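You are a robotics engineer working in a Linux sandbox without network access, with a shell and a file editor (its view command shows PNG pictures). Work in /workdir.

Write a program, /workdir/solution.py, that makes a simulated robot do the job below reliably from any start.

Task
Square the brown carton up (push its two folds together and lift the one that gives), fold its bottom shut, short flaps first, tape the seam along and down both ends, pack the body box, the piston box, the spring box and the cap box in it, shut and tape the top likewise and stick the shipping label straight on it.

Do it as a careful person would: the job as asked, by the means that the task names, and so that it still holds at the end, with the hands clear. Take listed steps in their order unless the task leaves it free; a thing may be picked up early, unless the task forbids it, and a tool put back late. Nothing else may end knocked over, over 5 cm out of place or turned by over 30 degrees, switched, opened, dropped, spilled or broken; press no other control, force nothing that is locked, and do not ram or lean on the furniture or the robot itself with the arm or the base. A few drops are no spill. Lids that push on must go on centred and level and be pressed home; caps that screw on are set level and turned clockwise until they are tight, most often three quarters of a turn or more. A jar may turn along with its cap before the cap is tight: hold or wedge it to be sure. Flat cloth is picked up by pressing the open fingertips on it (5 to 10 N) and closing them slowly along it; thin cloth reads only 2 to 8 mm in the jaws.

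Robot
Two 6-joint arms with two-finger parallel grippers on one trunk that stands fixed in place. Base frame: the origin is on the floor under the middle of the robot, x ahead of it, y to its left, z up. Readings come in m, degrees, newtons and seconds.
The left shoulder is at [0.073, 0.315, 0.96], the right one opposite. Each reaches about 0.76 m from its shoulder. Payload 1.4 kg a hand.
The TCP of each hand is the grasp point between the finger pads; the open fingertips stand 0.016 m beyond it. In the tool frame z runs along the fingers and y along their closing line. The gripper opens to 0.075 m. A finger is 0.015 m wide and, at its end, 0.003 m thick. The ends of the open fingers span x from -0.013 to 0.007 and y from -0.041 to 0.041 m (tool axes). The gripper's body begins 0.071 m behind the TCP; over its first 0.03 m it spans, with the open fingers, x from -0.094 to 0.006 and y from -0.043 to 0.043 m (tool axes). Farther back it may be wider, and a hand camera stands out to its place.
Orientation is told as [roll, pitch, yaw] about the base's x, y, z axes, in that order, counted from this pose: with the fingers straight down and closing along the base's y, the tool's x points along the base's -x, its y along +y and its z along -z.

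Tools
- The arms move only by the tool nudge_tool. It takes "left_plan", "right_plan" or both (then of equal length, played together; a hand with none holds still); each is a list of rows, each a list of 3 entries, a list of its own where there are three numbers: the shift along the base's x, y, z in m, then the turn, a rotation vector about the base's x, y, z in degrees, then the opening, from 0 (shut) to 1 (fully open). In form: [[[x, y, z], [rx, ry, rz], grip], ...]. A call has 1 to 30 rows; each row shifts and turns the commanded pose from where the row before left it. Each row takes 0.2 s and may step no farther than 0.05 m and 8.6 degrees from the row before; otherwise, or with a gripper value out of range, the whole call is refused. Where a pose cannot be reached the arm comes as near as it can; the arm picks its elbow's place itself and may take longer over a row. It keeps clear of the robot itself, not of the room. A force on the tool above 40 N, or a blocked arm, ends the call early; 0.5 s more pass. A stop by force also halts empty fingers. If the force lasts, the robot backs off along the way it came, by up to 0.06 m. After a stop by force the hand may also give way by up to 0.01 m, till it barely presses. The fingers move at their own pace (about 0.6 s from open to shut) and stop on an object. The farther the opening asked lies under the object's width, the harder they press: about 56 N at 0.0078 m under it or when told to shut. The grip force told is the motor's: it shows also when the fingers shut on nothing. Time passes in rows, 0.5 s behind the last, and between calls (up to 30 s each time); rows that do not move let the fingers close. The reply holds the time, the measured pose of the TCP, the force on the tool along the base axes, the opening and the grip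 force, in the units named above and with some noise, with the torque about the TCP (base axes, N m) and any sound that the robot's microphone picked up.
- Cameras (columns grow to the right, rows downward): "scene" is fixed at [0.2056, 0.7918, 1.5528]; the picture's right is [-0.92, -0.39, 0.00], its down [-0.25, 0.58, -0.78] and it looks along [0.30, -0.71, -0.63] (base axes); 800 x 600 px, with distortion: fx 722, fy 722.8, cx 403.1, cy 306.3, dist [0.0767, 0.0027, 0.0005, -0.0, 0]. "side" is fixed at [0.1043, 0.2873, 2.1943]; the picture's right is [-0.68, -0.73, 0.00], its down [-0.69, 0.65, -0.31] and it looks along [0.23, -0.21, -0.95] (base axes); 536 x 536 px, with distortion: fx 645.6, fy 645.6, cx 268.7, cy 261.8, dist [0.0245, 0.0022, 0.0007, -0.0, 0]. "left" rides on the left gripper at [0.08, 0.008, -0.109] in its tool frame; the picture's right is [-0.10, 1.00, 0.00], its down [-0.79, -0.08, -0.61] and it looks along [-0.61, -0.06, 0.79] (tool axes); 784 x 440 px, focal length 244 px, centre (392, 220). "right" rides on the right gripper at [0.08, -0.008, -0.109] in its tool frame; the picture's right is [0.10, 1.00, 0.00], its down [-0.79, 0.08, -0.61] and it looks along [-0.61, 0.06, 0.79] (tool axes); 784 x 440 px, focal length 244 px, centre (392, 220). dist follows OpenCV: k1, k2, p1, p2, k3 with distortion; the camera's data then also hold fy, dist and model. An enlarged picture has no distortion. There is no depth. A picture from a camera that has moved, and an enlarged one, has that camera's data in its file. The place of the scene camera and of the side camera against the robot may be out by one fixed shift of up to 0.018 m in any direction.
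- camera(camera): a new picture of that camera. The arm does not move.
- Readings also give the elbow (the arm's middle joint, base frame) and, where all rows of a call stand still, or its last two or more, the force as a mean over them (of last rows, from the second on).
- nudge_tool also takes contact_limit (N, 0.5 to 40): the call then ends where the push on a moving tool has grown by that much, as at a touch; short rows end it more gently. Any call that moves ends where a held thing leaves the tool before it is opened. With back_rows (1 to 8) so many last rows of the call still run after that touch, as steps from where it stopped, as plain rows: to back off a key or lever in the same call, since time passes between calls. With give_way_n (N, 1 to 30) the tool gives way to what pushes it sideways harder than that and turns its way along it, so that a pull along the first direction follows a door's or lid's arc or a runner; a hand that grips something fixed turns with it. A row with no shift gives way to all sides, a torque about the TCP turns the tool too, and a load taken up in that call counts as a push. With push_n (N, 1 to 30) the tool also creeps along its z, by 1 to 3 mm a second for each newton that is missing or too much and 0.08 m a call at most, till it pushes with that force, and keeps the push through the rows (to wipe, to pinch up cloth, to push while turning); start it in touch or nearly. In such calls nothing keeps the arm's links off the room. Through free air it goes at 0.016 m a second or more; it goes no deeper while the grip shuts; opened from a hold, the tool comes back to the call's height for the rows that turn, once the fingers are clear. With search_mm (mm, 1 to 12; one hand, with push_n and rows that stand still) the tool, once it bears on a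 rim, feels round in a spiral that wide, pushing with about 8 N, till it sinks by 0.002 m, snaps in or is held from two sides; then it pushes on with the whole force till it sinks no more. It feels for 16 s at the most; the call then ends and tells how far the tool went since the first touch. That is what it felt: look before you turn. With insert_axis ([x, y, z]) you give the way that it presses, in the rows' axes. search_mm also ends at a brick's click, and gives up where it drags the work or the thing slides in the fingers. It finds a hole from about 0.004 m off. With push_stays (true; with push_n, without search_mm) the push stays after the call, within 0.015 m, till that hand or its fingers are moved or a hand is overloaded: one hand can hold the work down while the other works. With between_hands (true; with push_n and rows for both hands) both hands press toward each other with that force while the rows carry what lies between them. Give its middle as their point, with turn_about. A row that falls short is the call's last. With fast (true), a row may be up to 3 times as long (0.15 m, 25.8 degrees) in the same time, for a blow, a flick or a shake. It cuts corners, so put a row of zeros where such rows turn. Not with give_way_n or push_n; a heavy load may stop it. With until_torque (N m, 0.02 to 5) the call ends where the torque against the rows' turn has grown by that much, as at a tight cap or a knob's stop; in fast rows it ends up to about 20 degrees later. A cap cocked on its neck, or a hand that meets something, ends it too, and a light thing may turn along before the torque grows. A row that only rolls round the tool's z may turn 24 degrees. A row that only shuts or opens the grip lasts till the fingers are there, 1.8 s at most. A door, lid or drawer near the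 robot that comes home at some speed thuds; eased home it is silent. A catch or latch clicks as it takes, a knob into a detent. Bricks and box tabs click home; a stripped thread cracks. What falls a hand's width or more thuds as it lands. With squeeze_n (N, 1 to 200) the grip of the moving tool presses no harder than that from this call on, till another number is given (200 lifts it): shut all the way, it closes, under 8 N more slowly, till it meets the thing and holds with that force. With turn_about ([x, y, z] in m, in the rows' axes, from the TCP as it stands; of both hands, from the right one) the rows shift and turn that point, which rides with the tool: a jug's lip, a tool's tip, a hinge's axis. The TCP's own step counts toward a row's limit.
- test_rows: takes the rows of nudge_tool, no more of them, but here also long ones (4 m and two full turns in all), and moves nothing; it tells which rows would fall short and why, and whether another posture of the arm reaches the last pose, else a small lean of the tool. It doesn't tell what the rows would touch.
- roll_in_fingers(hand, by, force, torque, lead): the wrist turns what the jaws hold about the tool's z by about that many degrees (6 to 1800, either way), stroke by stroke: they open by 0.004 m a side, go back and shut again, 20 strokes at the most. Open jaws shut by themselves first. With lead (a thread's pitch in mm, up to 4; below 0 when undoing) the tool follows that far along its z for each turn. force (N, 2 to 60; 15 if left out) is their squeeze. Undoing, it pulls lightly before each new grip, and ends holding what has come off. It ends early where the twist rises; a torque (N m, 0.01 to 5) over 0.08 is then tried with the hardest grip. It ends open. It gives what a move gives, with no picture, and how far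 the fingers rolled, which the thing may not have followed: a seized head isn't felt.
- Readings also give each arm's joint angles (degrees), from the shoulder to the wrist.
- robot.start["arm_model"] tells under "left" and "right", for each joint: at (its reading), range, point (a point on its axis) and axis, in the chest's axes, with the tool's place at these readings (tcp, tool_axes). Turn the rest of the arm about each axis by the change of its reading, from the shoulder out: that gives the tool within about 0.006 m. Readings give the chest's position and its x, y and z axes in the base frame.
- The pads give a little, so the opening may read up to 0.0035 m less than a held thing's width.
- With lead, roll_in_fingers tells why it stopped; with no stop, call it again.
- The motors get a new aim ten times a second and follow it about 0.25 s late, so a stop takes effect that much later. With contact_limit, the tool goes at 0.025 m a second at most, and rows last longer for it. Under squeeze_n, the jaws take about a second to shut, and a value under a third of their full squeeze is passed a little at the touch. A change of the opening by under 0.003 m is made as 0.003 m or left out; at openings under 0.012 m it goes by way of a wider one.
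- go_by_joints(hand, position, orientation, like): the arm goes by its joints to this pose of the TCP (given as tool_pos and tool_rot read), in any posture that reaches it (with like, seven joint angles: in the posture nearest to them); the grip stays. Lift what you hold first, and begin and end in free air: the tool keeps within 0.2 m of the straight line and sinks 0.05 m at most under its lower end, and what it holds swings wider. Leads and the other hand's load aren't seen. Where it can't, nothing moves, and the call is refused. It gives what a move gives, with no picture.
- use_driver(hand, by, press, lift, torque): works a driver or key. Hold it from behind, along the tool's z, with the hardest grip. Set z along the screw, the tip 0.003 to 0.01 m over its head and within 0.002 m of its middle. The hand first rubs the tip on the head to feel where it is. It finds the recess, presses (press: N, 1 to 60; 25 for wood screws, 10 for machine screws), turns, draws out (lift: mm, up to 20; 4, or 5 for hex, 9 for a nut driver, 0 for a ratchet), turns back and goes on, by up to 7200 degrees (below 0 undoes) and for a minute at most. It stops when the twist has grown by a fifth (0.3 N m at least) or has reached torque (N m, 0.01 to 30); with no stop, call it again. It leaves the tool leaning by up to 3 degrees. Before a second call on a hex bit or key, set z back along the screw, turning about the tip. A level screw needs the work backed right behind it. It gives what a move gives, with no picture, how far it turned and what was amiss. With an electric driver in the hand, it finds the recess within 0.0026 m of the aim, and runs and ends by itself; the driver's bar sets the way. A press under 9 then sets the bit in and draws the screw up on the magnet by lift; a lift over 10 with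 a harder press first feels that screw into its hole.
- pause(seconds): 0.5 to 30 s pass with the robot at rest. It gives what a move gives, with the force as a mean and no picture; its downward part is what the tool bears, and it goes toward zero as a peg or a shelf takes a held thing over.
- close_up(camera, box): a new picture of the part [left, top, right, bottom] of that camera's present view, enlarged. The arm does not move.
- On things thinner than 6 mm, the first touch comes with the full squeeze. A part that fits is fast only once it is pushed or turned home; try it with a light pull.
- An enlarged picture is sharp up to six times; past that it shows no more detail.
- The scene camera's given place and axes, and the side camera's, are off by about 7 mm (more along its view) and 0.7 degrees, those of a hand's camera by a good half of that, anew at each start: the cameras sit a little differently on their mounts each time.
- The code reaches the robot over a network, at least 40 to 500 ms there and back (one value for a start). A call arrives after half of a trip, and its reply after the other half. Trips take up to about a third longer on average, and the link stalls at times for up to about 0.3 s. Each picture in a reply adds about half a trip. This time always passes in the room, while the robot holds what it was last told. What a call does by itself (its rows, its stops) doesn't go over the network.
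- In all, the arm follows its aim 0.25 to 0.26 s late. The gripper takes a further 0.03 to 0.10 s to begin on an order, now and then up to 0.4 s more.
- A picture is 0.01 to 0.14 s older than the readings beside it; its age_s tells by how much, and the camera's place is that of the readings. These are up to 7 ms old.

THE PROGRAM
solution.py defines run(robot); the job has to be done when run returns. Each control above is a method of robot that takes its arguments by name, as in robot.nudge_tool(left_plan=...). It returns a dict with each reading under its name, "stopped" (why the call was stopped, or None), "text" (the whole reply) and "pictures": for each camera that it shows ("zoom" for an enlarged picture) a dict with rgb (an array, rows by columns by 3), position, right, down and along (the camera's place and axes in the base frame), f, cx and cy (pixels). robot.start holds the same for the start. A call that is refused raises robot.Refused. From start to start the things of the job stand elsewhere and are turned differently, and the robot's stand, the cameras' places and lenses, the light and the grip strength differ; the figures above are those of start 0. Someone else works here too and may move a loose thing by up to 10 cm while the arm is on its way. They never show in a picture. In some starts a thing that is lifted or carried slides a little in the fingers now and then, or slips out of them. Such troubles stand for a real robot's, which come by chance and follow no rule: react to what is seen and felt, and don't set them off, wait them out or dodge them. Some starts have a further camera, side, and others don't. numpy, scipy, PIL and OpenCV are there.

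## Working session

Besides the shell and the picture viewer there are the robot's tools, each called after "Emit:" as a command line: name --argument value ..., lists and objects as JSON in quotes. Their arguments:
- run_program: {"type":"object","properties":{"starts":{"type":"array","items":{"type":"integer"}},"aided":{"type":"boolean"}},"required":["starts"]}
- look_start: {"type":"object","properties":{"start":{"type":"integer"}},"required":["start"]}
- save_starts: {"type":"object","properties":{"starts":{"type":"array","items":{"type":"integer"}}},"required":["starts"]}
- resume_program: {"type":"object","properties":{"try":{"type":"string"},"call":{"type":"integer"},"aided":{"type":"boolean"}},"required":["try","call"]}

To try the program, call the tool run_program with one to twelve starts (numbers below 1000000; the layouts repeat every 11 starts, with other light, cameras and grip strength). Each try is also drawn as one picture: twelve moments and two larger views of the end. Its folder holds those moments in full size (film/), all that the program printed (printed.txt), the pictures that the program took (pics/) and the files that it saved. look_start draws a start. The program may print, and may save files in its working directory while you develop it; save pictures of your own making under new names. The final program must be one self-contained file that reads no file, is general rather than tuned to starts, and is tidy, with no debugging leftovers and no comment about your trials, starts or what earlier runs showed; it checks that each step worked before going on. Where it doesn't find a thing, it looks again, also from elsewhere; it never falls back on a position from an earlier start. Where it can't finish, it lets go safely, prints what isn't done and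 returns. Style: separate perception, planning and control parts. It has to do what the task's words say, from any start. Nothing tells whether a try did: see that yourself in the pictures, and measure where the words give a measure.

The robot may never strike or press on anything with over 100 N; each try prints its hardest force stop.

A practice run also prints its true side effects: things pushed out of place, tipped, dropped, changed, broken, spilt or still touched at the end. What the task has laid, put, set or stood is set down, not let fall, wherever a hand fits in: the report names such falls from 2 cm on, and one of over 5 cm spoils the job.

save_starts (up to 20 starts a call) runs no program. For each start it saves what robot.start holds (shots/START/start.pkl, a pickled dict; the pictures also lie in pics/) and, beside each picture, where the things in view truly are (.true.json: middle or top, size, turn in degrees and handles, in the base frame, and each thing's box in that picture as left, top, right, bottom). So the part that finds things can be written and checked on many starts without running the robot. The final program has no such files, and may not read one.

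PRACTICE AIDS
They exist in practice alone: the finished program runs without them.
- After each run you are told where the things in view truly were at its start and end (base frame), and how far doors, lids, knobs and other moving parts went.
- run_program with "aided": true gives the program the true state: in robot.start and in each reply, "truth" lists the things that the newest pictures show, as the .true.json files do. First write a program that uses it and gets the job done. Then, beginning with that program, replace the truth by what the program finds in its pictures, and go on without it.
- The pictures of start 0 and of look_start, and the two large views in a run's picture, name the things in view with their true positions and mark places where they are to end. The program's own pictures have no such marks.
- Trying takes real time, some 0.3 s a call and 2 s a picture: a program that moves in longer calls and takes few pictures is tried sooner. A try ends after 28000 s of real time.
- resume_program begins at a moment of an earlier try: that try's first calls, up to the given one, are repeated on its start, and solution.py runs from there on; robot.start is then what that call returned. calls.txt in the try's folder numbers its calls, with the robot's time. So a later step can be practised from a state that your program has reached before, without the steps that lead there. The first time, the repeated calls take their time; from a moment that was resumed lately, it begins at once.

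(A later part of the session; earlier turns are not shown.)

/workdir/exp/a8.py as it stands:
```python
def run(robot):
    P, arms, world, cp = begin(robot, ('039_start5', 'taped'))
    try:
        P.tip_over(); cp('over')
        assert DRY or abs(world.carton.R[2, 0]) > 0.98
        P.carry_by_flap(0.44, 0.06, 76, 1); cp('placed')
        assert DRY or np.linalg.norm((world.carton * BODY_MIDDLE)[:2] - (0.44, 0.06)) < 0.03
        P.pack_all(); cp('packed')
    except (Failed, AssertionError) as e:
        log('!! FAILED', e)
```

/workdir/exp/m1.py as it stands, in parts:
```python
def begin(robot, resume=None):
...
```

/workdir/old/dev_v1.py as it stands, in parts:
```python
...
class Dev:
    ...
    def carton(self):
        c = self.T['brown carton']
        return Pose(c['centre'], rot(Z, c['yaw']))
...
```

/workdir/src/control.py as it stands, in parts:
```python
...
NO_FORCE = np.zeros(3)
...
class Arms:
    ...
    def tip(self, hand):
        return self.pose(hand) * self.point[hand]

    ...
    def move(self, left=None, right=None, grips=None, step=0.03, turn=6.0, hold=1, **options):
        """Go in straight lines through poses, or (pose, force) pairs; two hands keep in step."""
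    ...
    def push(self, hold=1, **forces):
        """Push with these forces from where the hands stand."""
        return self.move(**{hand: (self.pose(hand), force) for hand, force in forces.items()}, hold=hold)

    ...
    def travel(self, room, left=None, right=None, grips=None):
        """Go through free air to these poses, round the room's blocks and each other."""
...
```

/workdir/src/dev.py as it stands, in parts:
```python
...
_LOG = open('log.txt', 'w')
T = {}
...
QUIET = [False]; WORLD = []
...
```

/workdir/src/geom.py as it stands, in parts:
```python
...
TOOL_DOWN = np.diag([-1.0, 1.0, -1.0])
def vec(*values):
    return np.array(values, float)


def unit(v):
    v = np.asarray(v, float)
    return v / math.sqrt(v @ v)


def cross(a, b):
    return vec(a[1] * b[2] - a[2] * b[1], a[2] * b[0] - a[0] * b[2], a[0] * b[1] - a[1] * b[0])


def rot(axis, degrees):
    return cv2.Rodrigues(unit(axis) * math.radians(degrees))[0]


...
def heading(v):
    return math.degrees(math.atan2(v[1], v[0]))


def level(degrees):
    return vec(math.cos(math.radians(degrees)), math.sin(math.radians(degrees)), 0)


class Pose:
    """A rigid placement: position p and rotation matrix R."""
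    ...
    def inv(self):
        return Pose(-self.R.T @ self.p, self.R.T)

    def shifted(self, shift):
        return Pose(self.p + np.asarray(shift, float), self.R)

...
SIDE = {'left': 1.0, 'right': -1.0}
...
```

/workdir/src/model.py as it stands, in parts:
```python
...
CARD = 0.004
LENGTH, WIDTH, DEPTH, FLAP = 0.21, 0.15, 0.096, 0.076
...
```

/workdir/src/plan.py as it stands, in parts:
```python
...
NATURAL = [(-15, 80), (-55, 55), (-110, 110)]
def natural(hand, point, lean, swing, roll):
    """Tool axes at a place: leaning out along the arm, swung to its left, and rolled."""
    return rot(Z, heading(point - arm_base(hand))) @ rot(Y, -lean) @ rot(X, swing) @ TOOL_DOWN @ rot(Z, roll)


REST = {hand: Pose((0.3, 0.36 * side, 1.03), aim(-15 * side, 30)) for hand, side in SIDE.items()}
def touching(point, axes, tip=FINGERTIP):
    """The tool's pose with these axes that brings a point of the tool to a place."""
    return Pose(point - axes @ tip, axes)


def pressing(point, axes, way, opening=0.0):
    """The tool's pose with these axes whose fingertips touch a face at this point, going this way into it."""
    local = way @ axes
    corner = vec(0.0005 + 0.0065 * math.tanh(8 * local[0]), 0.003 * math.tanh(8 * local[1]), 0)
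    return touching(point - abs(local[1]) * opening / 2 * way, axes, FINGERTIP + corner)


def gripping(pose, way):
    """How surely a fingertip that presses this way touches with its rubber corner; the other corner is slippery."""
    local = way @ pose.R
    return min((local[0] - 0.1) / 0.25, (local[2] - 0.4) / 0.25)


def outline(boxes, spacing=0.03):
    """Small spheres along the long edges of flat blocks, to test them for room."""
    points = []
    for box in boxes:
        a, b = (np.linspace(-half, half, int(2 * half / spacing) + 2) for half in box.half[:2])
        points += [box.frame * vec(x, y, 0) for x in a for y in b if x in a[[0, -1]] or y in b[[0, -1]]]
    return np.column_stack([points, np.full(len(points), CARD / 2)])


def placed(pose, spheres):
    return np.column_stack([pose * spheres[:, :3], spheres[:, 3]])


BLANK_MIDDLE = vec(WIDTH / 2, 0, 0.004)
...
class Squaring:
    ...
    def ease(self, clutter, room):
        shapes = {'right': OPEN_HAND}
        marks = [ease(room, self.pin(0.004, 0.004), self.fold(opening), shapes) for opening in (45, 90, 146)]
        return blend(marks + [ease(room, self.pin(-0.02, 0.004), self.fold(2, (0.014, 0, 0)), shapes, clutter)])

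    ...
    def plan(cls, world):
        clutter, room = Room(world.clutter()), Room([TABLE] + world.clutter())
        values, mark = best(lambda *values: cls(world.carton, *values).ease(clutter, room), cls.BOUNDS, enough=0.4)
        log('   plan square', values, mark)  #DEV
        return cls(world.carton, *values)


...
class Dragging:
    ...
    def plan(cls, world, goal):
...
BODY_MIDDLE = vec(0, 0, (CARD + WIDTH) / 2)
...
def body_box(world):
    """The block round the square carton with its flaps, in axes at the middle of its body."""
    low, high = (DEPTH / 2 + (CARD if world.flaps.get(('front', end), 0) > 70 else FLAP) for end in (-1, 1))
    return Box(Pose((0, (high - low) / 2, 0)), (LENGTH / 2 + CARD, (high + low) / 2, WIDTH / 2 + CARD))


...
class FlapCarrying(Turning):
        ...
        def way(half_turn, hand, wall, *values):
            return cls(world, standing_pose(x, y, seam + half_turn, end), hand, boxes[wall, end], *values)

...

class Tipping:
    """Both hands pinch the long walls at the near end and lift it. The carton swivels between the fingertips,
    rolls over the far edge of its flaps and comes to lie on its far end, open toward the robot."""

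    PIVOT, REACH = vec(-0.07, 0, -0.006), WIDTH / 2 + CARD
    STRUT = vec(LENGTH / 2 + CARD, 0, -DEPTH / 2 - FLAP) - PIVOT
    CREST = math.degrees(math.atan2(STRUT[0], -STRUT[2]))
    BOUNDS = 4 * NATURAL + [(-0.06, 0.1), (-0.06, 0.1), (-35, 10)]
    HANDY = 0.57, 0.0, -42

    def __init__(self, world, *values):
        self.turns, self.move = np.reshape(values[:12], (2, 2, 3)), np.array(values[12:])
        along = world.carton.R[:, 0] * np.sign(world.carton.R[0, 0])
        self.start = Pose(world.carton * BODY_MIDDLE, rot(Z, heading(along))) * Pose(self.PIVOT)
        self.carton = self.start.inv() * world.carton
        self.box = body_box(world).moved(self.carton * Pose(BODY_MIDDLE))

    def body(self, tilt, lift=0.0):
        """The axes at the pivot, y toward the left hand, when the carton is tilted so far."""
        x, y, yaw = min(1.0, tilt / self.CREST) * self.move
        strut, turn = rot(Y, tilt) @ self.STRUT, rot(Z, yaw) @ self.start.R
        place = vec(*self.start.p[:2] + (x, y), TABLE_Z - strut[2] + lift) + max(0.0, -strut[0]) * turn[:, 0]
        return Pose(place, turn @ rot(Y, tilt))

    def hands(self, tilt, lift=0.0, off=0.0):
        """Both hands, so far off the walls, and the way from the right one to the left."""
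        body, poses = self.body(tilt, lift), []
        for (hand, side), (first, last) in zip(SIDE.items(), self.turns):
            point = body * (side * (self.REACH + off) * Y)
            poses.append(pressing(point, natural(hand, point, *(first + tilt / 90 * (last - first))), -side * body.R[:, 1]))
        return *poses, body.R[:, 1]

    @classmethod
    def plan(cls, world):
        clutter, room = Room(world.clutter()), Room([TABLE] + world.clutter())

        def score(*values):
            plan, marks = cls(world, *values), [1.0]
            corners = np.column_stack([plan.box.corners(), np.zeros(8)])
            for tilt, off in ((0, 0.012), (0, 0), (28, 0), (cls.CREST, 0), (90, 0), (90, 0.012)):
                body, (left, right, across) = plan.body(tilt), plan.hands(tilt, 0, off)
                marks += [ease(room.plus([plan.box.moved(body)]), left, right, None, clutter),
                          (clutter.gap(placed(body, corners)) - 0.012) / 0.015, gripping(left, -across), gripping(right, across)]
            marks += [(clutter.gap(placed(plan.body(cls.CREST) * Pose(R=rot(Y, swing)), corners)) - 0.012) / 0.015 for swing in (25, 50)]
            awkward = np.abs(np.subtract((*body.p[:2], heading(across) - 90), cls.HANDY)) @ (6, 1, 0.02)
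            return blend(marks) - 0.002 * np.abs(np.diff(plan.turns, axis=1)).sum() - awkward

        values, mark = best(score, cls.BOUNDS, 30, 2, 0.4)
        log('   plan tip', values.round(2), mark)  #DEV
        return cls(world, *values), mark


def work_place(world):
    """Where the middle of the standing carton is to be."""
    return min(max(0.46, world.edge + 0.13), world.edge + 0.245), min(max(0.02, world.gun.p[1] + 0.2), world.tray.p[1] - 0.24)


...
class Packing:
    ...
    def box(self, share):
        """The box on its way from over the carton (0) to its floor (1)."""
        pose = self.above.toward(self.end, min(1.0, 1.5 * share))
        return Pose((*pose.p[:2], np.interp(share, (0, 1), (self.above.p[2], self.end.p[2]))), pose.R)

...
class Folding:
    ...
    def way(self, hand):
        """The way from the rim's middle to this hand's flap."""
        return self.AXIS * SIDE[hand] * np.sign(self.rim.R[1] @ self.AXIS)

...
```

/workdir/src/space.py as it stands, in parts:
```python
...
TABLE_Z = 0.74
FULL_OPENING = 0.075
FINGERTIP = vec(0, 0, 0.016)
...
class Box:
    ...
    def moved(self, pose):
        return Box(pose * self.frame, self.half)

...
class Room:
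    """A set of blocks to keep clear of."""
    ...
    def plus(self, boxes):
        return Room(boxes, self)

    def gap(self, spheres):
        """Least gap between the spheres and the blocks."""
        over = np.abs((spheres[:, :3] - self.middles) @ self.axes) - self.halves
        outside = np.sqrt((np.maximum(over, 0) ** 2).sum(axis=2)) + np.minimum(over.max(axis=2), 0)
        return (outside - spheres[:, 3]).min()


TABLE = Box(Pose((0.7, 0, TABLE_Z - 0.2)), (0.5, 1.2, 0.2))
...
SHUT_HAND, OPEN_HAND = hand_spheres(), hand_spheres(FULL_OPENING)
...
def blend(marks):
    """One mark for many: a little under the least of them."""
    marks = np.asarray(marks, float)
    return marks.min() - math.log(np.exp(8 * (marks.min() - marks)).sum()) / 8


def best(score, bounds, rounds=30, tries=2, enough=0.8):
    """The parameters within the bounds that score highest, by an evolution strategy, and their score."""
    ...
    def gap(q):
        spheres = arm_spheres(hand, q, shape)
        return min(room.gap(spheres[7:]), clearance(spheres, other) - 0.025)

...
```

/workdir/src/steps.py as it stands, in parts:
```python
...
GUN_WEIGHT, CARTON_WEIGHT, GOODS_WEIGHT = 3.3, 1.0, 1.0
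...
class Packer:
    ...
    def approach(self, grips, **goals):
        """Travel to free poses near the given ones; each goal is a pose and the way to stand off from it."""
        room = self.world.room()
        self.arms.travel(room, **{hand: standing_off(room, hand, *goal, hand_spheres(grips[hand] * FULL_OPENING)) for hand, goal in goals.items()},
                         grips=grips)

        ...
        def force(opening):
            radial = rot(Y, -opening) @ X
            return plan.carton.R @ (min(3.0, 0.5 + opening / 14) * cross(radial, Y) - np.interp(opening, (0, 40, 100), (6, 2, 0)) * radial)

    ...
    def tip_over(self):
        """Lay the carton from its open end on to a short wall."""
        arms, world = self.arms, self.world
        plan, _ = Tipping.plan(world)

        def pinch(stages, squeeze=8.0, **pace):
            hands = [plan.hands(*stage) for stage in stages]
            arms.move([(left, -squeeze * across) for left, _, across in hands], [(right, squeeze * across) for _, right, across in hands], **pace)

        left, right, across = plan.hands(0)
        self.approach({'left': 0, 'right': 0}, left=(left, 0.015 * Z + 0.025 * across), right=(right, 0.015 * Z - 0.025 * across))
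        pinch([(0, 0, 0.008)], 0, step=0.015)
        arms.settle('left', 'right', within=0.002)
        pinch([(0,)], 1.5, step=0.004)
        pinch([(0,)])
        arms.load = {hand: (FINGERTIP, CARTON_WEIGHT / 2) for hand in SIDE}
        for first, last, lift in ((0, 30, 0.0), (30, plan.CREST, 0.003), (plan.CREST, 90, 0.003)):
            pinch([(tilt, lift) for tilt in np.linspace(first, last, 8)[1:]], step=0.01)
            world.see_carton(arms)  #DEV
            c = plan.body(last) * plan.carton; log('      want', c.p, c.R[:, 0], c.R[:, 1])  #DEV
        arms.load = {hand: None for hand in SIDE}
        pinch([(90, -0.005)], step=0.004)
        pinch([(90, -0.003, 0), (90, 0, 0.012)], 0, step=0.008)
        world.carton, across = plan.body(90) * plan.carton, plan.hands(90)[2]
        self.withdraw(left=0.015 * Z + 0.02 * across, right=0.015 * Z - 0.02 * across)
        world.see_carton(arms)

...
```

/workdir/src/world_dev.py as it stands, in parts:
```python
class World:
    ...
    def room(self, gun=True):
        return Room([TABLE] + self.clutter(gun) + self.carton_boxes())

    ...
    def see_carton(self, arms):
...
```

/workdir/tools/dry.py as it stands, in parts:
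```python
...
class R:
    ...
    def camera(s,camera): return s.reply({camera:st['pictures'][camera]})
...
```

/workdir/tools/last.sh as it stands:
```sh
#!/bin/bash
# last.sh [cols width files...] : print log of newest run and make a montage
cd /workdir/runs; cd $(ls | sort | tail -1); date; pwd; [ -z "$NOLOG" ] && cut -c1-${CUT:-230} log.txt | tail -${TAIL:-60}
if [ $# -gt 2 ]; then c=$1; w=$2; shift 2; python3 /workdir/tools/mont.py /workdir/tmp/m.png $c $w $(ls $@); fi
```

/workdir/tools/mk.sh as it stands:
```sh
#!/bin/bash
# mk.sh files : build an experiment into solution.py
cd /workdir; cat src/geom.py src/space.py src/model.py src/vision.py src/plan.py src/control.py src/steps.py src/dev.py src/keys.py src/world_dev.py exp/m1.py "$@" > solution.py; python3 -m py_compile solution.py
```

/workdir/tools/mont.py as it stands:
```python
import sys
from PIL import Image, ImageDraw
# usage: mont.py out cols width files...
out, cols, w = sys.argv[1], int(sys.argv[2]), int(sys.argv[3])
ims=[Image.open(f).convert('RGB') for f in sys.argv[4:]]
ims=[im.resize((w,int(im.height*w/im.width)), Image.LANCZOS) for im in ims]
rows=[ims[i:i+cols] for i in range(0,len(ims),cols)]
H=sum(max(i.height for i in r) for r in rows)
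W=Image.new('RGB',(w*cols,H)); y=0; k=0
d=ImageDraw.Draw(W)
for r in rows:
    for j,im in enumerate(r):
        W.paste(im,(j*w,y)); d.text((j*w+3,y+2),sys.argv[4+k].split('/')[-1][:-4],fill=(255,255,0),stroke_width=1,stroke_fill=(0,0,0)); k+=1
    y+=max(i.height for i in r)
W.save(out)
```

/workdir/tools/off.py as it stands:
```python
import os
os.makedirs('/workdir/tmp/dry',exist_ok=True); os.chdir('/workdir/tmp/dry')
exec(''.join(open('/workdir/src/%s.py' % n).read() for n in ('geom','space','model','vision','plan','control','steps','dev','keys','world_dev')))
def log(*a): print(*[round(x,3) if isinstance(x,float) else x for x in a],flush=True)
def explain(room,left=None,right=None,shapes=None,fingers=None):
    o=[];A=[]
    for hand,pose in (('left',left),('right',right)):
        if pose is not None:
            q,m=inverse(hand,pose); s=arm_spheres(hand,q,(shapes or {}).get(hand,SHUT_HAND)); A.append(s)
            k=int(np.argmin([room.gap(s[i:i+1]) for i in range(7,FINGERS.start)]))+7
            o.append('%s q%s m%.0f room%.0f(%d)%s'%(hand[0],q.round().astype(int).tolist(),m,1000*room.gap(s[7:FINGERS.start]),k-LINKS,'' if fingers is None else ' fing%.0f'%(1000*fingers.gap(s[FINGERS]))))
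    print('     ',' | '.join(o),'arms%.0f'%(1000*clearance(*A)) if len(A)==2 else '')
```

```bash
cd /workdir; python3 - <<'E'
s=open('src/plan.py').read()
s=s.replace("return min((local[0] - 0.1) / 0.25, (local[2] - 0.4) / 0.25)","return min(local[0] - 0.05, local[2] - 0.6, 0.22 - abs(local[1])) / 0.2")
s=s.replace("BOUNDS = 4 * NATURAL + [(-0.06, 0.1)","BOUNDS = 4 * [(0, 95), (-80, 80), (-110, 110)] + [(-0.06, 0.1)")
s=s.replace("        log('   plan tip', values.round(2), mark)  #DEV","        log('   plan tip', values.round(2), mark, [(s * h[2] @ p.R).round(2) for t in (0, 90) for h in [cls(world, *values).hands(t)] for s, p in zip((-1, 1), h)])  #DEV")
open('src/plan.py','w').write(s)
E
cat > tmp/q5.py <<'E'
exec(open('/workdir/tools/off.py').read())
ac=level(70)
for name,L,R in (('043',(46.63,-47.06,-92),(67.7,27.85,67.4)),('046',(40.57,-50.18,-94),(57.35,7.66,100)),('042',(47.6,-45.8,37.9),(57.35,7.66,100))):
  pl=vec(0.445,0.11,0.86); pr=vec(0.39,-0.04,0.86)
  print(name,(-ac@natural('left',pl,*L)).round(2),(ac@natural('right',pr,*R)).round(2))
E
python3 tmp/q5.py; tools/mk.sh exp/a8.py; python3 tools/dry.py 5 | cut -c1-170; grep "plan \|want" tmp/dry/log.txt | cut -c1-300 | head -6
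```

```text
043 [ 0.62 -0.05  0.78] [-0.03  0.34  0.94]
046 [ 0.59 -0.04  0.81] [0.5  0.38 0.78]
042 [-0.45 -0.46  0.77] [0.5  0.38 0.78]
   !! body 368 leave_goods left -0.007
   !! body 369 leave_goods left -0.007
   !! body 443 leave_goods left -0.006
   !! body 444 leave_goods left -0.006
start 5 calls 188 t 276
   plan tip [ 47.45 -62.99 -88.88  76.36 -53.62 -88.05  67.66  -2.56 109.17  79.85   2.11 106.81   0.06   0.01 -13.87] -0.112 [array([ 0.37, -0.09,  0.92]), array([0.64, 0.12, 0.76]), array([0.71, 0.01, 0.71]), array([0.52, 0.  , 0.86])]
      want [ 0.466 -0.06   0.902] [ 0.769 -0.398 -0.5  ] [-0.444  0.23  -0.866]
      want [ 0.465 -0.045  0.899] [ 0.457 -0.307 -0.835] [-0.693  0.465 -0.551]
      want [ 0.532 -0.09   0.849] [ 0. -0. -1.] [-0.83   0.557 -0.   ]
   plan flap carry [ -0.001 -31.089   0.032  -0.004  -0.013   0.059  25.65 ] [((180, 'right', 'left', 1), 0.82), ((180, 'right', 'front', -1), 0.25)]
   plan pack piston box (1, 1) [-0.03  22.39   0.05   0.031 14.    -5.73   2.541 -0.011  0.04  -2.643 -1.222 -1.169] 0.508
```

```bash
cd /workdir; cat > exp/a9.py <<'E'
def run(robot):
    P, arms, world, cp = begin(robot, ('022_start5', 'blank'))
    QUIET[0] = True
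    def where():
        r = arms.robot.camera(camera='side'); return np.array(T['brown carton']['centre']), T['brown carton']['yaw']
    world.see_carton(arms)
    arms.travel(world.room(), left=REST['left'], right=REST['right'], grips={'left': 0, 'right': 0})
    for hand, cases in (('left', ((0, 0), (0.3, 0), (0.6, 0), (-0.35, 0), (0.3, 0.35), (0, 0.35), (0, 0.65), (-0.4, 0.4))), ('right', ((0.6, 0), (0.5, 0.38), (-0.4, 0.4)))):
        for x, y in cases:
            world.see_carton(arms); room = world.room(); c = world.carton * BLANK_MIDDLE; c[2] = TABLE_Z + 0.010
            local = vec(x, y, math.sqrt(1 - x * x - y * y))
            def pose(*v): return pressing(c, natural(hand, c, *v), -Z)
            def score(*v):
                p = pose(*v); w = -Z @ p.R; w[1] = abs(w[1])
                return blend([ease(room, **{hand: p.shifted(0.004 * Z)}), 0.5]) - 8 * np.linalg.norm(w - local)
            v, m = best(score, NATURAL); p = pose(*v)
            arms.travel(room, **{hand: p.shifted(0.04 * Z)})
            arms.move(**{hand: [p.shifted(0.005 * Z), (p, -6 * Z)]}, step=0.012)
            ax = unit(p.R[:, 0] * (1, 1, 0)); ay = cross(-Z, ax); out = []; a = where()[0]
            for d in (ax, -ax, ay, -ay):
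                t0 = arms.tip(hand); arms.move(**{hand: (arms.pose(hand).shifted(0.022 * d), -6 * Z + 1.5 * d)}, step=0.008)
                b = where()[0]; out.append('%3.0f/%3.0f' % (1000 * (b - a) @ d, 1000 * (arms.tip(hand) - t0) @ d)); a = b
            log(hand, (-Z @ p.R).round(2), 'card/tip  +x %s  -x %s  +y %s  -y %s' % tuple(out))
            arms.push(**{hand: -2 * Z}); arms.move(**{hand: arms.pose(hand).shifted(0.05 * Z)})
        arms.travel(world.room(), **{hand: REST[hand]})
E
tools/mk.sh exp/a9.py; python3 tools/dry.py 5 | cut -c1-170
```

```text
   !! body 41 run left -0.02
   !! body 43 run left -0.031
   !! body 46 run left -0.034
   !! body 49 run left -0.019
   !! body 56 run left -0.01
   !! body 58 run left -0.04
   !! body 61 run left -0.042
   !! body 63 run left -0.031
   !! body 68 run left -0.011
   !! body 70 run left -0.021
   !! body 72 run left -0.048
   !! body 75 run left -0.046
start 5 calls 162 t 208
```

Emit:
resume_program --try "022_start5" --call 30 --aided true

```text
start 5: the program ran to its end; ended at 248 s after 158 calls; force stops 0; side effects: none; picture: runs/047_start5/film.png
truly, at the start (base frame, m): brown carton middle [0.545, 0.173, 0.742], turned -88.0 degrees; body box middle [0.437, 0.437, 0.762], turned -88.0 degrees; brown carton inside top [0.503, 0.172, 0.818], turned -88.0 degrees; piston box middle [0.437, 0.349, 0.762], turned -93.0 degrees; spring box middle [0.559, 0.437, 0.762], turned -91.0 degrees; cap box middle [0.559, 0.349, 0.762], turned -87.0 degrees; shipping label middle [0.433, -0.351, 0.815], turned -106.0 degrees; brown carton back bottom flap middle [0.464, 0.021, 0.751], turned to 0.0 degrees (shut 90.0, open 0.0); brown carton right bottom flap middle [0.468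, -0.009, 0.744], turned to -0.0 degrees (shut 90.0, open 0.0); brown carton front bottom flap middle [0.459, 0.171, 0.742], turned to 0.0 degrees (shut 90.0, open 0.0); brown carton left bottom flap middle [0.462, 0.201, 0.748], turned to 0.0 degrees (shut 90.0, open 0.0); brown carton back wall middle [0.55, 0.023, 0.751], turned to 178.0 degrees (shut 90.0, open 0.0); brown carton left wall middle [0.544, 0.203, 0.748], turned to 2.0 degrees (shut 90.0, open 0.0); red tape gun middle [0.538, -0.175, 0.769], turned -2.0 degrees; grey goods tray middle [0.498, 0.393, 0.745], turned -90.0 degrees; brown carton back top flap middle [0.636, 0.026, 0.751], turned to 0.0 degrees (shut 90.0, open 0.0)
truly, at the end (base frame, m): brown carton middle [0.535, 0.154, 0.742], turned -105.0 degrees; body box middle [0.437, 0.437, 0.762], turned -88.0 degrees; brown carton inside top [0.494, 0.165, 0.818], turned -105.0 degrees; piston box middle [0.437, 0.349, 0.762], turned -93.0 degrees; spring box middle [0.559, 0.437, 0.762], turned -91.0 degrees; cap box middle [0.559, 0.349, 0.762], turned -87.0 degrees; shipping label middle [0.433, -0.351, 0.815], turned -106.0 degrees; label feeder middle [0.458, -0.358, 0.777], turned -106.0 degrees; red tape gun middle [0.419, -0.2, 0.769], turned 167.0 degrees; grey goods tray middle [0.498, 0.393, 0.745], turned -90.0 degrees; brown carton left bottom flap middle [0.463, 0.204, 0.748], turned to 0.0 degrees (shut 90.0, open 0.0); brown carton front bottom flap middle [0.452, 0.176, 0.742], turned to 0.1 degrees (shut 90.0, open 0.0); brown carton left wall middle [0.543, 0.183, 0.748], turned to 2.0 degrees (shut 90.0, open 0.0); brown carton back bottom flap middle [0.413, 0.031, 0.751], turned to 0.4 degrees (shut 90.0, open 0.0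)
truly, parts that move: brown carton back bottom flap turns from 90 (shut) to 0 (open) degrees: 0 at the start, 0 to 0.4 on the way, 0.4 at the end; brown carton right bottom flap turns from 90 (shut) to 0 (open) degrees: -0 at the start, -0 to -0 on the way, 0 at the end; brown carton front bottom flap turns from 90 (shut) to 0 (open) degrees: 0 at the start, 0 to 0.1 on the way, 0.1 at the end; brown carton left bottom flap turns from 90 (shut) to 0 (open) degrees: 0 at the start, 0 to 0 on the way, 0 at the end; brown carton back wall turns from 90 (shut) to 0 (open) degrees: 178 at the start, 178 to 178 on the way, 178 at the end; brown carton left wall turns from 90 (shut) to 0 (open) degrees: 2 at the start, 2 to 2 on the way, 2 at the end; brown carton back top flap turns from 90 (shut) to 0 (open) degrees: 0 at the start, 0 to 0 on the way, 0 at the end; brown carton front top flap turns from 90 (shut) to 0 (open) degrees: 0 at the start, 0 to 0.1 on the way, 0.1 at the end
```

```bash
cd /workdir; TAIL=50 CUT=150 tools/last.sh | grep -v " carton"
```

```text
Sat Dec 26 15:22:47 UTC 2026
/workdir/runs/047_start5
   !! margin 41 left -8.0 [  31.   85.   14.   77.   89. -105.]
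left [-0.02 -0.09  1.  ] card/tip  +x  12/ 15  -x  14/ 21  +y   4/  6  -y  14/ 19
left [ 0.3  -0.    0.95] card/tip  +x  17/ 18  -x  10/ 12  +y  19/ 20  -y  13/ 19
left [ 0.6 -0.   0.8] card/tip  +x  21/ 21  -x  16/ 17  +y  16/ 18  -y  10/ 17
left [-0.35 -0.    0.94] card/tip  +x  15/ 19  -x  14/ 20  +y  16/ 19  -y  14/ 16
left [0.3  0.35 0.89] card/tip  +x  16/ 19  -x  11/ 18  +y  19/ 19  -y  14/ 17
left [-0.   -0.35  0.94] card/tip  +x  10/ 15  -x   9/ 15  +y  15/ 16  -y  19/ 21
left [0.   0.65 0.76] card/tip  +x  13/ 16  -x  10/ 15  +y  22/ 21  -y  18/ 19
left [-0.4   0.4   0.82] card/tip  +x  16/ 19  -x  13/ 18  +y  19/ 20  -y  15/ 17
right [ 0.6 -0.   0.8] card/tip  +x  17/ 19  -x  16/ 18  +y  14/ 15  -y  11/ 17
right [0.5  0.38 0.78] card/tip  +x  14/ 16  -x  14/ 20  +y  19/ 19  -y  18/ 21
right [-0.4   0.4   0.82] card/tip  +x  14/ 18  -x  14/ 20  +y  23/ 23  -y  18/ 18
```

```bash
cd /workdir
cat > exp/a9.py <<'E'
def run(robot):
    P, arms, world, cp = begin(robot, ('039_start5', 'taped'))
    QUIET[0] = True
    A, B, C = (49, -63, -20, 78, 23, 110), (41, -50, -94, 57, 8, 100), (47, -63, 47, 57, 53, 15)
    for name, v, u, f, h in (('A', A, 0, 7, 0), ('A', A, 0, 11, 0), ('A', A, -0.07, 7, 0), ('A', A, -0.07, 11, 0), ('A', A, 0, 7, 0.025), ('B', B, -0.07, 11, 0), ('B', B, -0.03, 7, 0), ('B', B, -0.03, 11, 0), ('C', C, 0, 7, 0), ('C', C, 0, 11, 0), ('C', C, -0.07, 11, 0)):
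        n = _LOG.tell(); world.see_carton(arms); _LOG.seek(n); _LOG.truncate(); room = world.room()
        along = unit(world.carton.R[:, 0] * (1, 1, 0)) * np.sign(world.carton.R[0, 0]); across = cross(Z, along); c = world.carton * BODY_MIDDLE + u * along + h * Z
        def hands(off=0.0, dz=0.0):
            pl, pr = c + (0.079 + off) * across + dz * Z, c - (0.079 + off) * across + dz * Z
            return pressing(pl, natural('left', pl, *v[:3]), -across), pressing(pr, natural('right', pr, *v[3:]), across)
        l, r = hands()
        P.approach({'left': 0, 'right': 0}, left=(l, 0.025 * across), right=(r, -0.025 * across))
        def go(off, f, dz=0.0):
            l, r = hands(off, dz); arms.move((l, -f * across), (r, f * across), step=0.005)
        def tips():
            n = _LOG.tell(); world.see_carton(arms); _LOG.seek(n); _LOG.truncate()
            Q = (world.carton * Pose(BODY_MIDDLE)).inv(); return 1000 * np.array([Q * arms.tip(h) for h in SIDE])
        go(0.008, 0); go(0, 1.5); go(0, f); a = tips(); z = [arms.tip(h)[2] for h in SIDE]
        go(0, f, 0.02); b = tips()
        log(name, u, f, h, 'at', a.round().tolist(), 'slip', (b - a)[:, :2].round().tolist(), 'rose', [round(1000 * (arms.tip(h)[2] - k)) for h, k in zip(SIDE, z)], 'F', arms.force('left').round(), arms.force('right').round(), 'tilt', world.carton.R[2].round(2))
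        go(0, f, 0.0); arms.push(left=NO_FORCE, right=NO_FORCE); go(0.015, 0)
E
tools/mk.sh exp/a9.py; python3 tools/dry.py 5 | cut -c1-170
```

```text
   !! margin 292 right 1.9 [ 16.  45. 145. -86.  45. 104.]
   !! margin 293 right 1.1 [ 13.  45. 149. -87.  43. 103.]
   !! margin 295 right 0.6 [ 11.  31. 149. -61.  43.  90.]
   !! margin 303 right 1.4 [ 17.  45. 144. -87.  46. 104.]
   !! margin 304 right 1.1 [ 13.  45. 149. -87.  43. 103.]
   !! margin 306 right 0.7 [  6.  39. 141. -73.  43. 103.]
start 5 calls 123 t 157
```

Emit:
resume_program --try "039_start5" --call 260 --aided true

```text
start 5: the program ran to its end; ended at 598 s after 122 calls; force stops 0; side effects: none; picture: runs/048_start5/film.png
truly, at the start (base frame, m): brown carton middle [0.545, 0.173, 0.742], turned -88.0 degrees; body box middle [0.437, 0.437, 0.762], turned -88.0 degrees; brown carton inside top [0.503, 0.172, 0.818], turned -88.0 degrees; piston box middle [0.437, 0.349, 0.762], turned -93.0 degrees; spring box middle [0.559, 0.437, 0.762], turned -91.0 degrees; cap box middle [0.559, 0.349, 0.762], turned -87.0 degrees; shipping label middle [0.433, -0.351, 0.815], turned -106.0 degrees; brown carton back bottom flap middle [0.464, 0.021, 0.751], turned to 0.0 degrees (shut 90.0, open 0.0); brown carton right bottom flap middle [0.468, -0.009, 0.744], turned to -0.0 degrees (shut 90.0, open 0.0); brown carton front bottom flap middle [0.459, 0.171, 0.742], turned to 0.0 degrees (shut 90.0, open 0.0); brown carton left bottom flap middle [0.462, 0.201, 0.748], turned to 0.0 degrees (shut 90.0, open 0.0); brown carton back wall middle [0.55, 0.023, 0.751], turned to 178.0 degrees (shut 90.0, open 0.0); brown carton left wall middle [0.544, 0.203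, 0.748], turned to 2.0 degrees (shut 90.0, open 0.0); red tape gun middle [0.538, -0.175, 0.769], turned -2.0 degrees; grey goods tray middle [0.498, 0.393, 0.745], turned -90.0 degrees; brown carton back top flap middle [0.636, 0.026, 0.751], turned to 0.0 degrees (shut 90.0, open 0.0)
truly, at the end (base frame, m): brown carton middle [0.438, -0.082, 0.864], turned -20.0 degrees; body box middle [0.437, 0.437, 0.762], turned -88.0 degrees; brown carton inside top [0.465, -0.01, 0.906], turned -20.0 degrees; piston box middle [0.437, 0.349, 0.762], turned -93.0 degrees; spring box middle [0.559, 0.437, 0.762], turned -91.0 degrees; cap box middle [0.559, 0.349, 0.762], turned -87.0 degrees; shipping label middle [0.433, -0.351, 0.815], turned -106.0 degrees; brown carton back wall middle [0.495, 0.061, 0.864], turned to 91.6 degrees (shut 90.0, open 0.0); brown carton front bottom flap middle [0.451, -0.046, 0.912], turned to 90.0 degrees (shut 90.0, open 0.0); brown carton back top flap middle [0.495, 0.061, 0.778], turned to -0.1 degrees (shut 90.0, open 0.0); brown carton back bottom flap middle [0.482, 0.025, 0.912], turned to 89.6 degrees (shut 90.0, open 0.0); brown carton left wall middle [0.366, 0.027, 0.864], turned to 88.4 degrees (shut 90.0, open 0.0); brown carton left bottom flap middle [0.402, 0.013, 0.908], turned to 89.7 degrees (shut 90.0, open 0.0); brown carton front top flap middle [0.438, -0.082, 0.778], turned to 0.1 degrees (shut 90.0, open 0.0); brown carton left top flap middle [0.366, 0.027, 0.782], turned to -0.0 degrees (shut 90.0, open 0.0); red tape gun middle [0.42, -0.206, 0.769], turned 167.0 degrees
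truly, parts that move: brown carton back bottom flap turns from 90 (shut) to 0 (open) degrees: 0 at the start, 0 to 90.2 on the way, 89.6 at the end; brown carton right bottom flap turns from 90 (shut) to 0 (open) degrees: -0 at the start, -0 to 89.9 on the way, 89.7 at the end; brown carton front bottom flap turns from 90 (shut) to 0 (open) degrees: 0 at the start, 0 to 90.2 on the way, 90 at the end; brown carton left bottom flap turns from 90 (shut) to 0 (open) degrees: 0 at the start, 0 to 89.9 on the way, 89.7 at the end; brown carton back wall turns from 90 (shut) to 0 (open) degrees: 178 at the start, 91.5 to 178 on the way, 91.6 at the end; brown carton left wall turns from 90 (shut) to 0 (open) degrees: 2 at the start, 2 to 88.5 on the way, 88.4 at the end; brown carton back top flap turns from 90 (shut) to 0 (open) degrees: 0 at the start, -0.1 to 7.8 on the way, -0.1 at the end; brown carton front top flap turns from 90 (shut) to 0 (open) degrees: -0.1 at the start, -0.1 to 0.1 on the way, 0.1 at the end
```

```bash
cd /workdir; TAIL=50 CUT=200 tools/last.sh | grep -v " carton"
```

```text
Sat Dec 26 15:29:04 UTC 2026
/workdir/runs/048_start5
A 0 7 0 at [[-1.0, 3.0, 74.0], [5.0, 4.0, -78.0]] slip [[-2.0, -19.0], [0.0, -1.0]] rose [18, 22] F [-0.  3. -0.] [-2. -4. -2.] tilt [ 0.   -0.99 -0.15]
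A 0 11 0 at [[0.0, -1.0, 73.0], [4.0, 5.0, -77.0]] slip [[-1.0, 0.0], [0.0, -1.0]] rose [12, 26] F [ 3.  8. -2.] [-2. -7. -1.] tilt [-0.01 -1.   -0.09]
   !! margin 285 right 1.2 [ 13.  45. 148. -87.  44. 103.]
   !! margin 286 right 1.7 [ 15.  45. 147. -86.  44. 103.]
A -0.07 7 0 at [[-69.0, -1.0, 74.0], [-65.0, 7.0, -78.0]] slip [[-1.0, -0.0], [1.0, -1.0]] rose [19, 24] F [ 1.  5. -1.] [-1. -4. -2.] tilt [-0.11 -0.99 -0.03]
   !! margin 293 right 0.2 [ 12.  44. 150. -88.  43. 103.]
   !! margin 295 right 0.2 [ 10.  30. 150. -61.  42.  89.]
   !! margin 296 right 1.0 [ 13.  44. 149. -87.  43. 103.]
   !! margin 297 right 1.5 [ 14.  45. 147. -86.  44. 103.]
A -0.07 11 0 at [[-71.0, -1.0, 73.0], [-66.0, 5.0, -78.0]] slip [[-1.0, 0.0], [1.0, -1.0]] rose [17, 22] F [ 3.  8. -1.] [-3. -8. -1.] tilt [-0.1  -0.99 -0.03]
   !! margin 303 right 1.3 [ 14.  45. 147. -87.  44. 103.]
   !! margin 304 right -0.0 [ 12.  44. 150. -88.  43. 103.]
   !! margin 306 right -0.1 [  5.  38. 142. -74.  43. 103.]
A 0 7 0.025 at [[1.0, -27.0, 73.0], [3.0, -20.0, -78.0]] slip [[-9.0, -14.0], [-0.0, -0.0]] rose [14, 22] F [ 2.  5. -1.] [-1. -5.  0.] tilt [-0.   -0.99 -0.14]
B -0.07 11 0 at [[-70.0, 6.0, 77.0], [-67.0, 0.0, -79.0]] slip [[-2.0, -20.0], [-1.0, -23.0]] rose [20, 27] F [ 4.  8. -1.] [-4. -8.  0.] tilt [-0.   -1.   -0.03]
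B -0.03 7 0 at [[-31.0, 7.0, 77.0], [-26.0, 1.0, -80.0]] slip [[-0.0, -21.0], [1.0, -24.0]] rose [21, 24] F [ 2.  5. -0.] [-2. -5. -2.] tilt [-0. -1.  0.]
B -0.03 11 0 at [[-31.0, 5.0, 76.0], [-28.0, 1.0, -79.0]] slip [[-0.0, -19.0], [0.0, -24.0]] rose [19, 24] F [ 4.  8. -0.] [-4. -8. -0.] tilt [-0. -1. -0.]
C 0 7 0 at [[-0.0, 2.0, 75.0], [-3.0, 4.0, -79.0]] slip [[-1.0, -17.0], [-1.0, -20.0]] rose [17, 21] F [0. 5. 0.] [-3. -5. -1.] tilt [-0. -1. -0.]
C 0 11 0 at [[1.0, 0.0, 73.0], [-2.0, 2.0, -79.0]] slip [[-4.0, -13.0], [-2.0, -21.0]] rose [13, 21] F [ 3.  8. -0.] [-4. -7. -2.] tilt [-0. -1. -0.]
C -0.07 11 0 at [[-69.0, 1.0, 75.0], [-74.0, 3.0, -79.0]] slip [[-1.0, -0.0], [-0.0, -5.0]] rose [17, 21] F [ 3.  8. -2.] [-4. -8. -1.] tilt [-0.1 -1.   0. ]
```

```bash
cd /workdir
python3 - <<'E'
s=open('src/plan.py').read()
a=s.index('def gripping('); b=s.index('def outline(')
s=s[:a]+'''def pad_of(axes, way):
    """The end of the open hand's finger pad that faces this way."""
    return FINGERTIP - np.sign(way @ axes[:, 1]) * FULL_OPENING / 2 * Y


'''+s[b:]
a=s.index('class Tipping:'); b=s.index('def work_place')
s=s[:a]+'''class Tipping:
    """Each hand presses one finger pad on a long wall, near the upper corner of the near end, and they lift it.
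    The carton swivels between the pads, rolls over the far edge of its flaps and comes to lie on its far end."""

    PIVOT, REACH = vec(-0.08, 0, 0.024), WIDTH / 2 + CARD / 2
    STRUT = vec(LENGTH / 2 + CARD, 0, -DEPTH / 2 - FLAP) - PIVOT
    CREST = math.degrees(math.atan2(STRUT[0], -STRUT[2]))
    SHAPES = {hand: OPEN_HAND for hand in SIDE}
    BOUNDS = 2 * [(35, 60), (-25, 25), (-50, 20), (-20, 60)] + [(-0.06, 0.1), (-0.06, 0.1), (-35, 10)]
    HANDY = 0.57, 0.0, -42

    def __init__(self, world, *values):
        self.turns, self.move = np.reshape(values[:8], (2, 4)), np.array(values[8:])
        along = world.carton.R[:, 0] * np.sign(world.carton.R[0, 0])
        self.start = Pose(world.carton * BODY_MIDDLE, rot(Z, heading(along))) * Pose(self.PIVOT)
        self.carton = self.start.inv() * world.carton
        self.box = body_box(world).moved(self.carton * Pose(BODY_MIDDLE))

    def body(self, tilt, lift=0.0):
        """The axes at the pivot, y toward the left hand, when the carton is tilted so far."""
        x, y, yaw = min(1.0, tilt / self.CREST) * self.move
        strut, turn = rot(Y, tilt) @ self.STRUT, rot(Z, yaw) @ self.start.R
        place = vec(*self.start.p[:2] + (x, y), TABLE_Z - strut[2] + lift) + max(0.0, -strut[0]) * turn[:, 0]
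        return Pose(place, turn @ rot(Y, tilt))

    def hands(self, tilt, lift=0.0, off=0.0):
        """Both hands, so far off the walls, and the way from the right one to the left."""
        body, poses = self.body(tilt, lift), []
        for side, (slant, twist, first, more) in zip(SIDE.values(), self.turns):
            axes = rot(Y, first + tilt / 90 * more - tilt) @ rot(X, -side * slant) @ TOOL_DOWN @ rot(Z, twist)
            poses.append(body * touching(side * (self.REACH + off) * Y, axes, pad_of(axes, -side * Y)))
        return *poses, body.R[:, 1]

    @classmethod
    def plan(cls, world):
        clutter, room = Room(world.clutter()), Room([TABLE] + world.clutter())

        def score(*values):
            plan, marks = cls(world, *values), [1.0]
            corners = np.column_stack([plan.box.corners(), np.zeros(8)])
            for tilt, off in ((0, 0.012), (0, 0), (28, 0), (cls.CREST, 0), (90, 0), (90, 0.012)):
                body, (left, right, across) = plan.body(tilt), plan.hands(tilt, 0, off)
                card = Room([plan.box.moved(body)])
                idle = np.array([(*(pose * pad_of(pose.R, side * across)), 0.007) for pose, side in ((left, 1), (right, -1))])
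                marks += [ease(room.plus([plan.box.moved(body)]), left, right, cls.SHAPES, clutter), (card.gap(idle) - 0.004) / 0.01,
                          (clutter.gap(placed(body, corners)) - 0.012) / 0.015]
            marks += [(clutter.gap(placed(plan.body(cls.CREST) * Pose(R=rot(Y, swing)), corners)) - 0.012) / 0.015 for swing in (25, 50)]
            awkward = np.abs(np.subtract((*body.p[:2], heading(across) - 90), cls.HANDY)) @ (6, 1, 0.02)
            return blend(marks) - 0.01 * np.abs(plan.turns[:, 1]).sum() - awkward

        values, mark = best(score, cls.BOUNDS, 30, 2, 0.4)
        log('   plan tip', values.round(2), mark)  #DEV
        return cls(world, *values), mark


'''+s[b:]
open('src/plan.py','w').write(s)
s=open('src/steps.py').read()
s=s.replace("""        self.approach({'left': 0, 'right': 0}, left=(left, 0.015 * Z + 0.025 * across), right=(right, 0.015 * Z - 0.025 * across))
""","""        self.approach({'left': 1, 'right': 1}, left=(left, 0.015 * Z + 0.025 * across), right=(right, 0.015 * Z - 0.025 * across))
        arms.point = {'left': pad_of(left.R, -across), 'right': pad_of(right.R, across)}
""")
s=s.replace("arms.load = {hand: (FINGERTIP, CARTON_WEIGHT / 2) for hand in SIDE}","arms.load = {hand: (arms.point[hand], CARTON_WEIGHT / 2) for hand in SIDE}")
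s=s.replace("""            c = plan.body(last) * plan.carton; log('      want', c.p, c.R[:, 0], c.R[:, 1])  #DEV
""","""            c = plan.body(last) * plan.carton; log('      want', c.p, c.R[:, 0], c.R[:, 1], *[(1000 * ((world.carton * Pose(BODY_MIDDLE)).inv() * arms.tip(h))).round() for h in SIDE])  #DEV
""")
s=s.replace("""        world.carton, across = plan.body(90) * plan.carton, plan.hands(90)[2]
""","""        arms.point = {hand: FINGERTIP for hand in SIDE}
        world.carton, across = plan.body(90) * plan.carton, plan.hands(90)[2]
""")
s=s.replace("((0, 30, 0.0), (30, plan.CREST, 0.003), (plan.CREST, 90, 0.003))","((0, 8, 0.0), (8, 30, 0.0), (30, plan.CREST, 0.002), (plan.CREST, 70, 0.002), (70, 90, 0.003))")
open('src/steps.py','w').write(s)
E
tools/mk.sh exp/a8.py; python3 tools/dry.py 5 | cut -c1-170; grep "plan " tmp/dry/log.txt | cut -c1-300 | head -3
```

```text
   !! body 297 set_grip right -0.013
   !! body 372 leave_goods left -0.007
   !! body 373 leave_goods left -0.007
   !! body 447 leave_goods left -0.006
   !! body 448 leave_goods left -0.006
start 5 calls 192 t 276
   plan tip [ 55.33 -15.04 -38.19 -12.91  59.47   0.3    5.71  -6.39   0.03   0.01  -1.41] 0.349
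   plan flap carry [ -0.034 -29.602   0.034  -0.006  -0.07    0.056  16.991] [((180, 'right', 'front', -1), -0.08), ((180, 'right', 'left', 1), 0.59)]
   plan pack piston box (1, 1) [-0.03  22.39   0.05   0.031 14.    -5.73   2.541 -0.011  0.04  -2.643 -1.222 -1.169] 0.508
```

Emit:
resume_program --try "039_start5" --call 260 --aided true

```text
start 5: the program ran to its end; ended at 746 s after 168 calls; force stops 0; side effects: none; picture: runs/049_start5/film.png
truly, at the start (base frame, m): brown carton middle [0.545, 0.173, 0.742], turned -88.0 degrees; body box middle [0.437, 0.437, 0.762], turned -88.0 degrees; brown carton inside top [0.503, 0.172, 0.818], turned -88.0 degrees; piston box middle [0.437, 0.349, 0.762], turned -93.0 degrees; spring box middle [0.559, 0.437, 0.762], turned -91.0 degrees; cap box middle [0.559, 0.349, 0.762], turned -87.0 degrees; shipping label middle [0.433, -0.351, 0.815], turned -106.0 degrees; brown carton back bottom flap middle [0.464, 0.021, 0.751], turned to 0.0 degrees (shut 90.0, open 0.0); brown carton right bottom flap middle [0.468, -0.009, 0.744], turned to -0.0 degrees (shut 90.0, open 0.0); brown carton front bottom flap middle [0.459, 0.171, 0.742], turned to 0.0 degrees (shut 90.0, open 0.0); brown carton left bottom flap middle [0.462, 0.201, 0.748], turned to 0.0 degrees (shut 90.0, open 0.0); brown carton back wall middle [0.55, 0.023, 0.751], turned to 178.0 degrees (shut 90.0, open 0.0); brown carton left wall middle [0.544, 0.203, 0.748], turned to 2.0 degrees (shut 90.0, open 0.0); red tape gun middle [0.538, -0.175, 0.769], turned -2.0 degrees; grey goods tray middle [0.498, 0.393, 0.745], turned -90.0 degrees; brown carton back top flap middle [0.636, 0.026, 0.751], turned to 0.0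 degrees (shut 90.0, open 0.0)
truly, at the end (base frame, m): brown carton middle [0.362, 0.076, 0.79], turned 76.0 degrees; body box middle [0.397, 0.018, 0.764], turned 159.0 degrees; piston box middle [0.458, 0.006, 0.764], turned -11.0 degrees; spring box middle [0.478, 0.382, 0.762], turned 4.0 degrees; cap box middle [0.491, 0.1, 0.764], turned -17.0 degrees; shipping label middle [0.433, -0.351, 0.815], turned -106.0 degrees; brown carton front top flap middle [0.362, 0.076, 0.876], turned to -0.0 degrees (shut 90.0, open 0.0); brown carton back top flap middle [0.512, 0.042, 0.876], turned to -1.1 degrees (shut 90.0, open 0.0); brown carton right top flap middle [0.463, 0.162, 0.872], turned to 1.2 degrees (shut 90.0, open 0.0); brown carton left top flap middle [0.411, -0.044, 0.872], turned to 0.5 degrees (shut 90.0, open 0.0); brown carton back wall middle [0.512, 0.042, 0.79], turned to 91.5 degrees (shut 90.0, open 0.0); brown carton right wall middle [0.463, 0.162, 0.79], turned to 88.5 degrees (shut 90.0, open 0.0); brown carton left wall middle [0.411, -0.045, 0.79], turned to 88.5 degrees (shut 90.0, open 0.0); brown carton front bottom flap middle [0.399, 0.066, 0.742], turned to 90.1 degrees (shut 90.0, open 0.0); brown carton right bottom flap middle [0.454, 0.125, 0.746], turned to 89.8 degrees (shut 90.0, open 0.0); brown carton back bottom flap middle [0.475, 0.051, 0.742], turned to 89.9 degrees (shut 90.0, open 0.0)
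truly, parts that move: brown carton back bottom flap turns from 90 (shut) to 0 (open) degrees: 0 at the start, 0 to 90.2 on the way, 89.9 at the end; brown carton right bottom flap turns from 90 (shut) to 0 (open) degrees: -0 at the start, -0 to 89.9 on the way, 89.8 at the end; brown carton front bottom flap turns from 90 (shut) to 0 (open) degrees: 0 at the start, 0 to 90.2 on the way, 90.1 at the end; brown carton left bottom flap turns from 90 (shut) to 0 (open) degrees: 0 at the start, 0 to 89.9 on the way, 89.8 at the end; brown carton back wall turns from 90 (shut) to 0 (open) degrees: 178 at the start, 91.5 to 178 on the way, 91.5 at the end; brown carton left wall turns from 90 (shut) to 0 (open) degrees: 2 at the start, 2 to 88.5 on the way, 88.5 at the end; brown carton back top flap turns from 90 (shut) to 0 (open) degrees: 0 at the start, -2.7 to 2 on the way, -1.1 at the end; brown carton front top flap turns from 90 (shut) to 0 (open) degrees: -0.1 at the start, -0.1 to -0 on the way, -0 at the end
```

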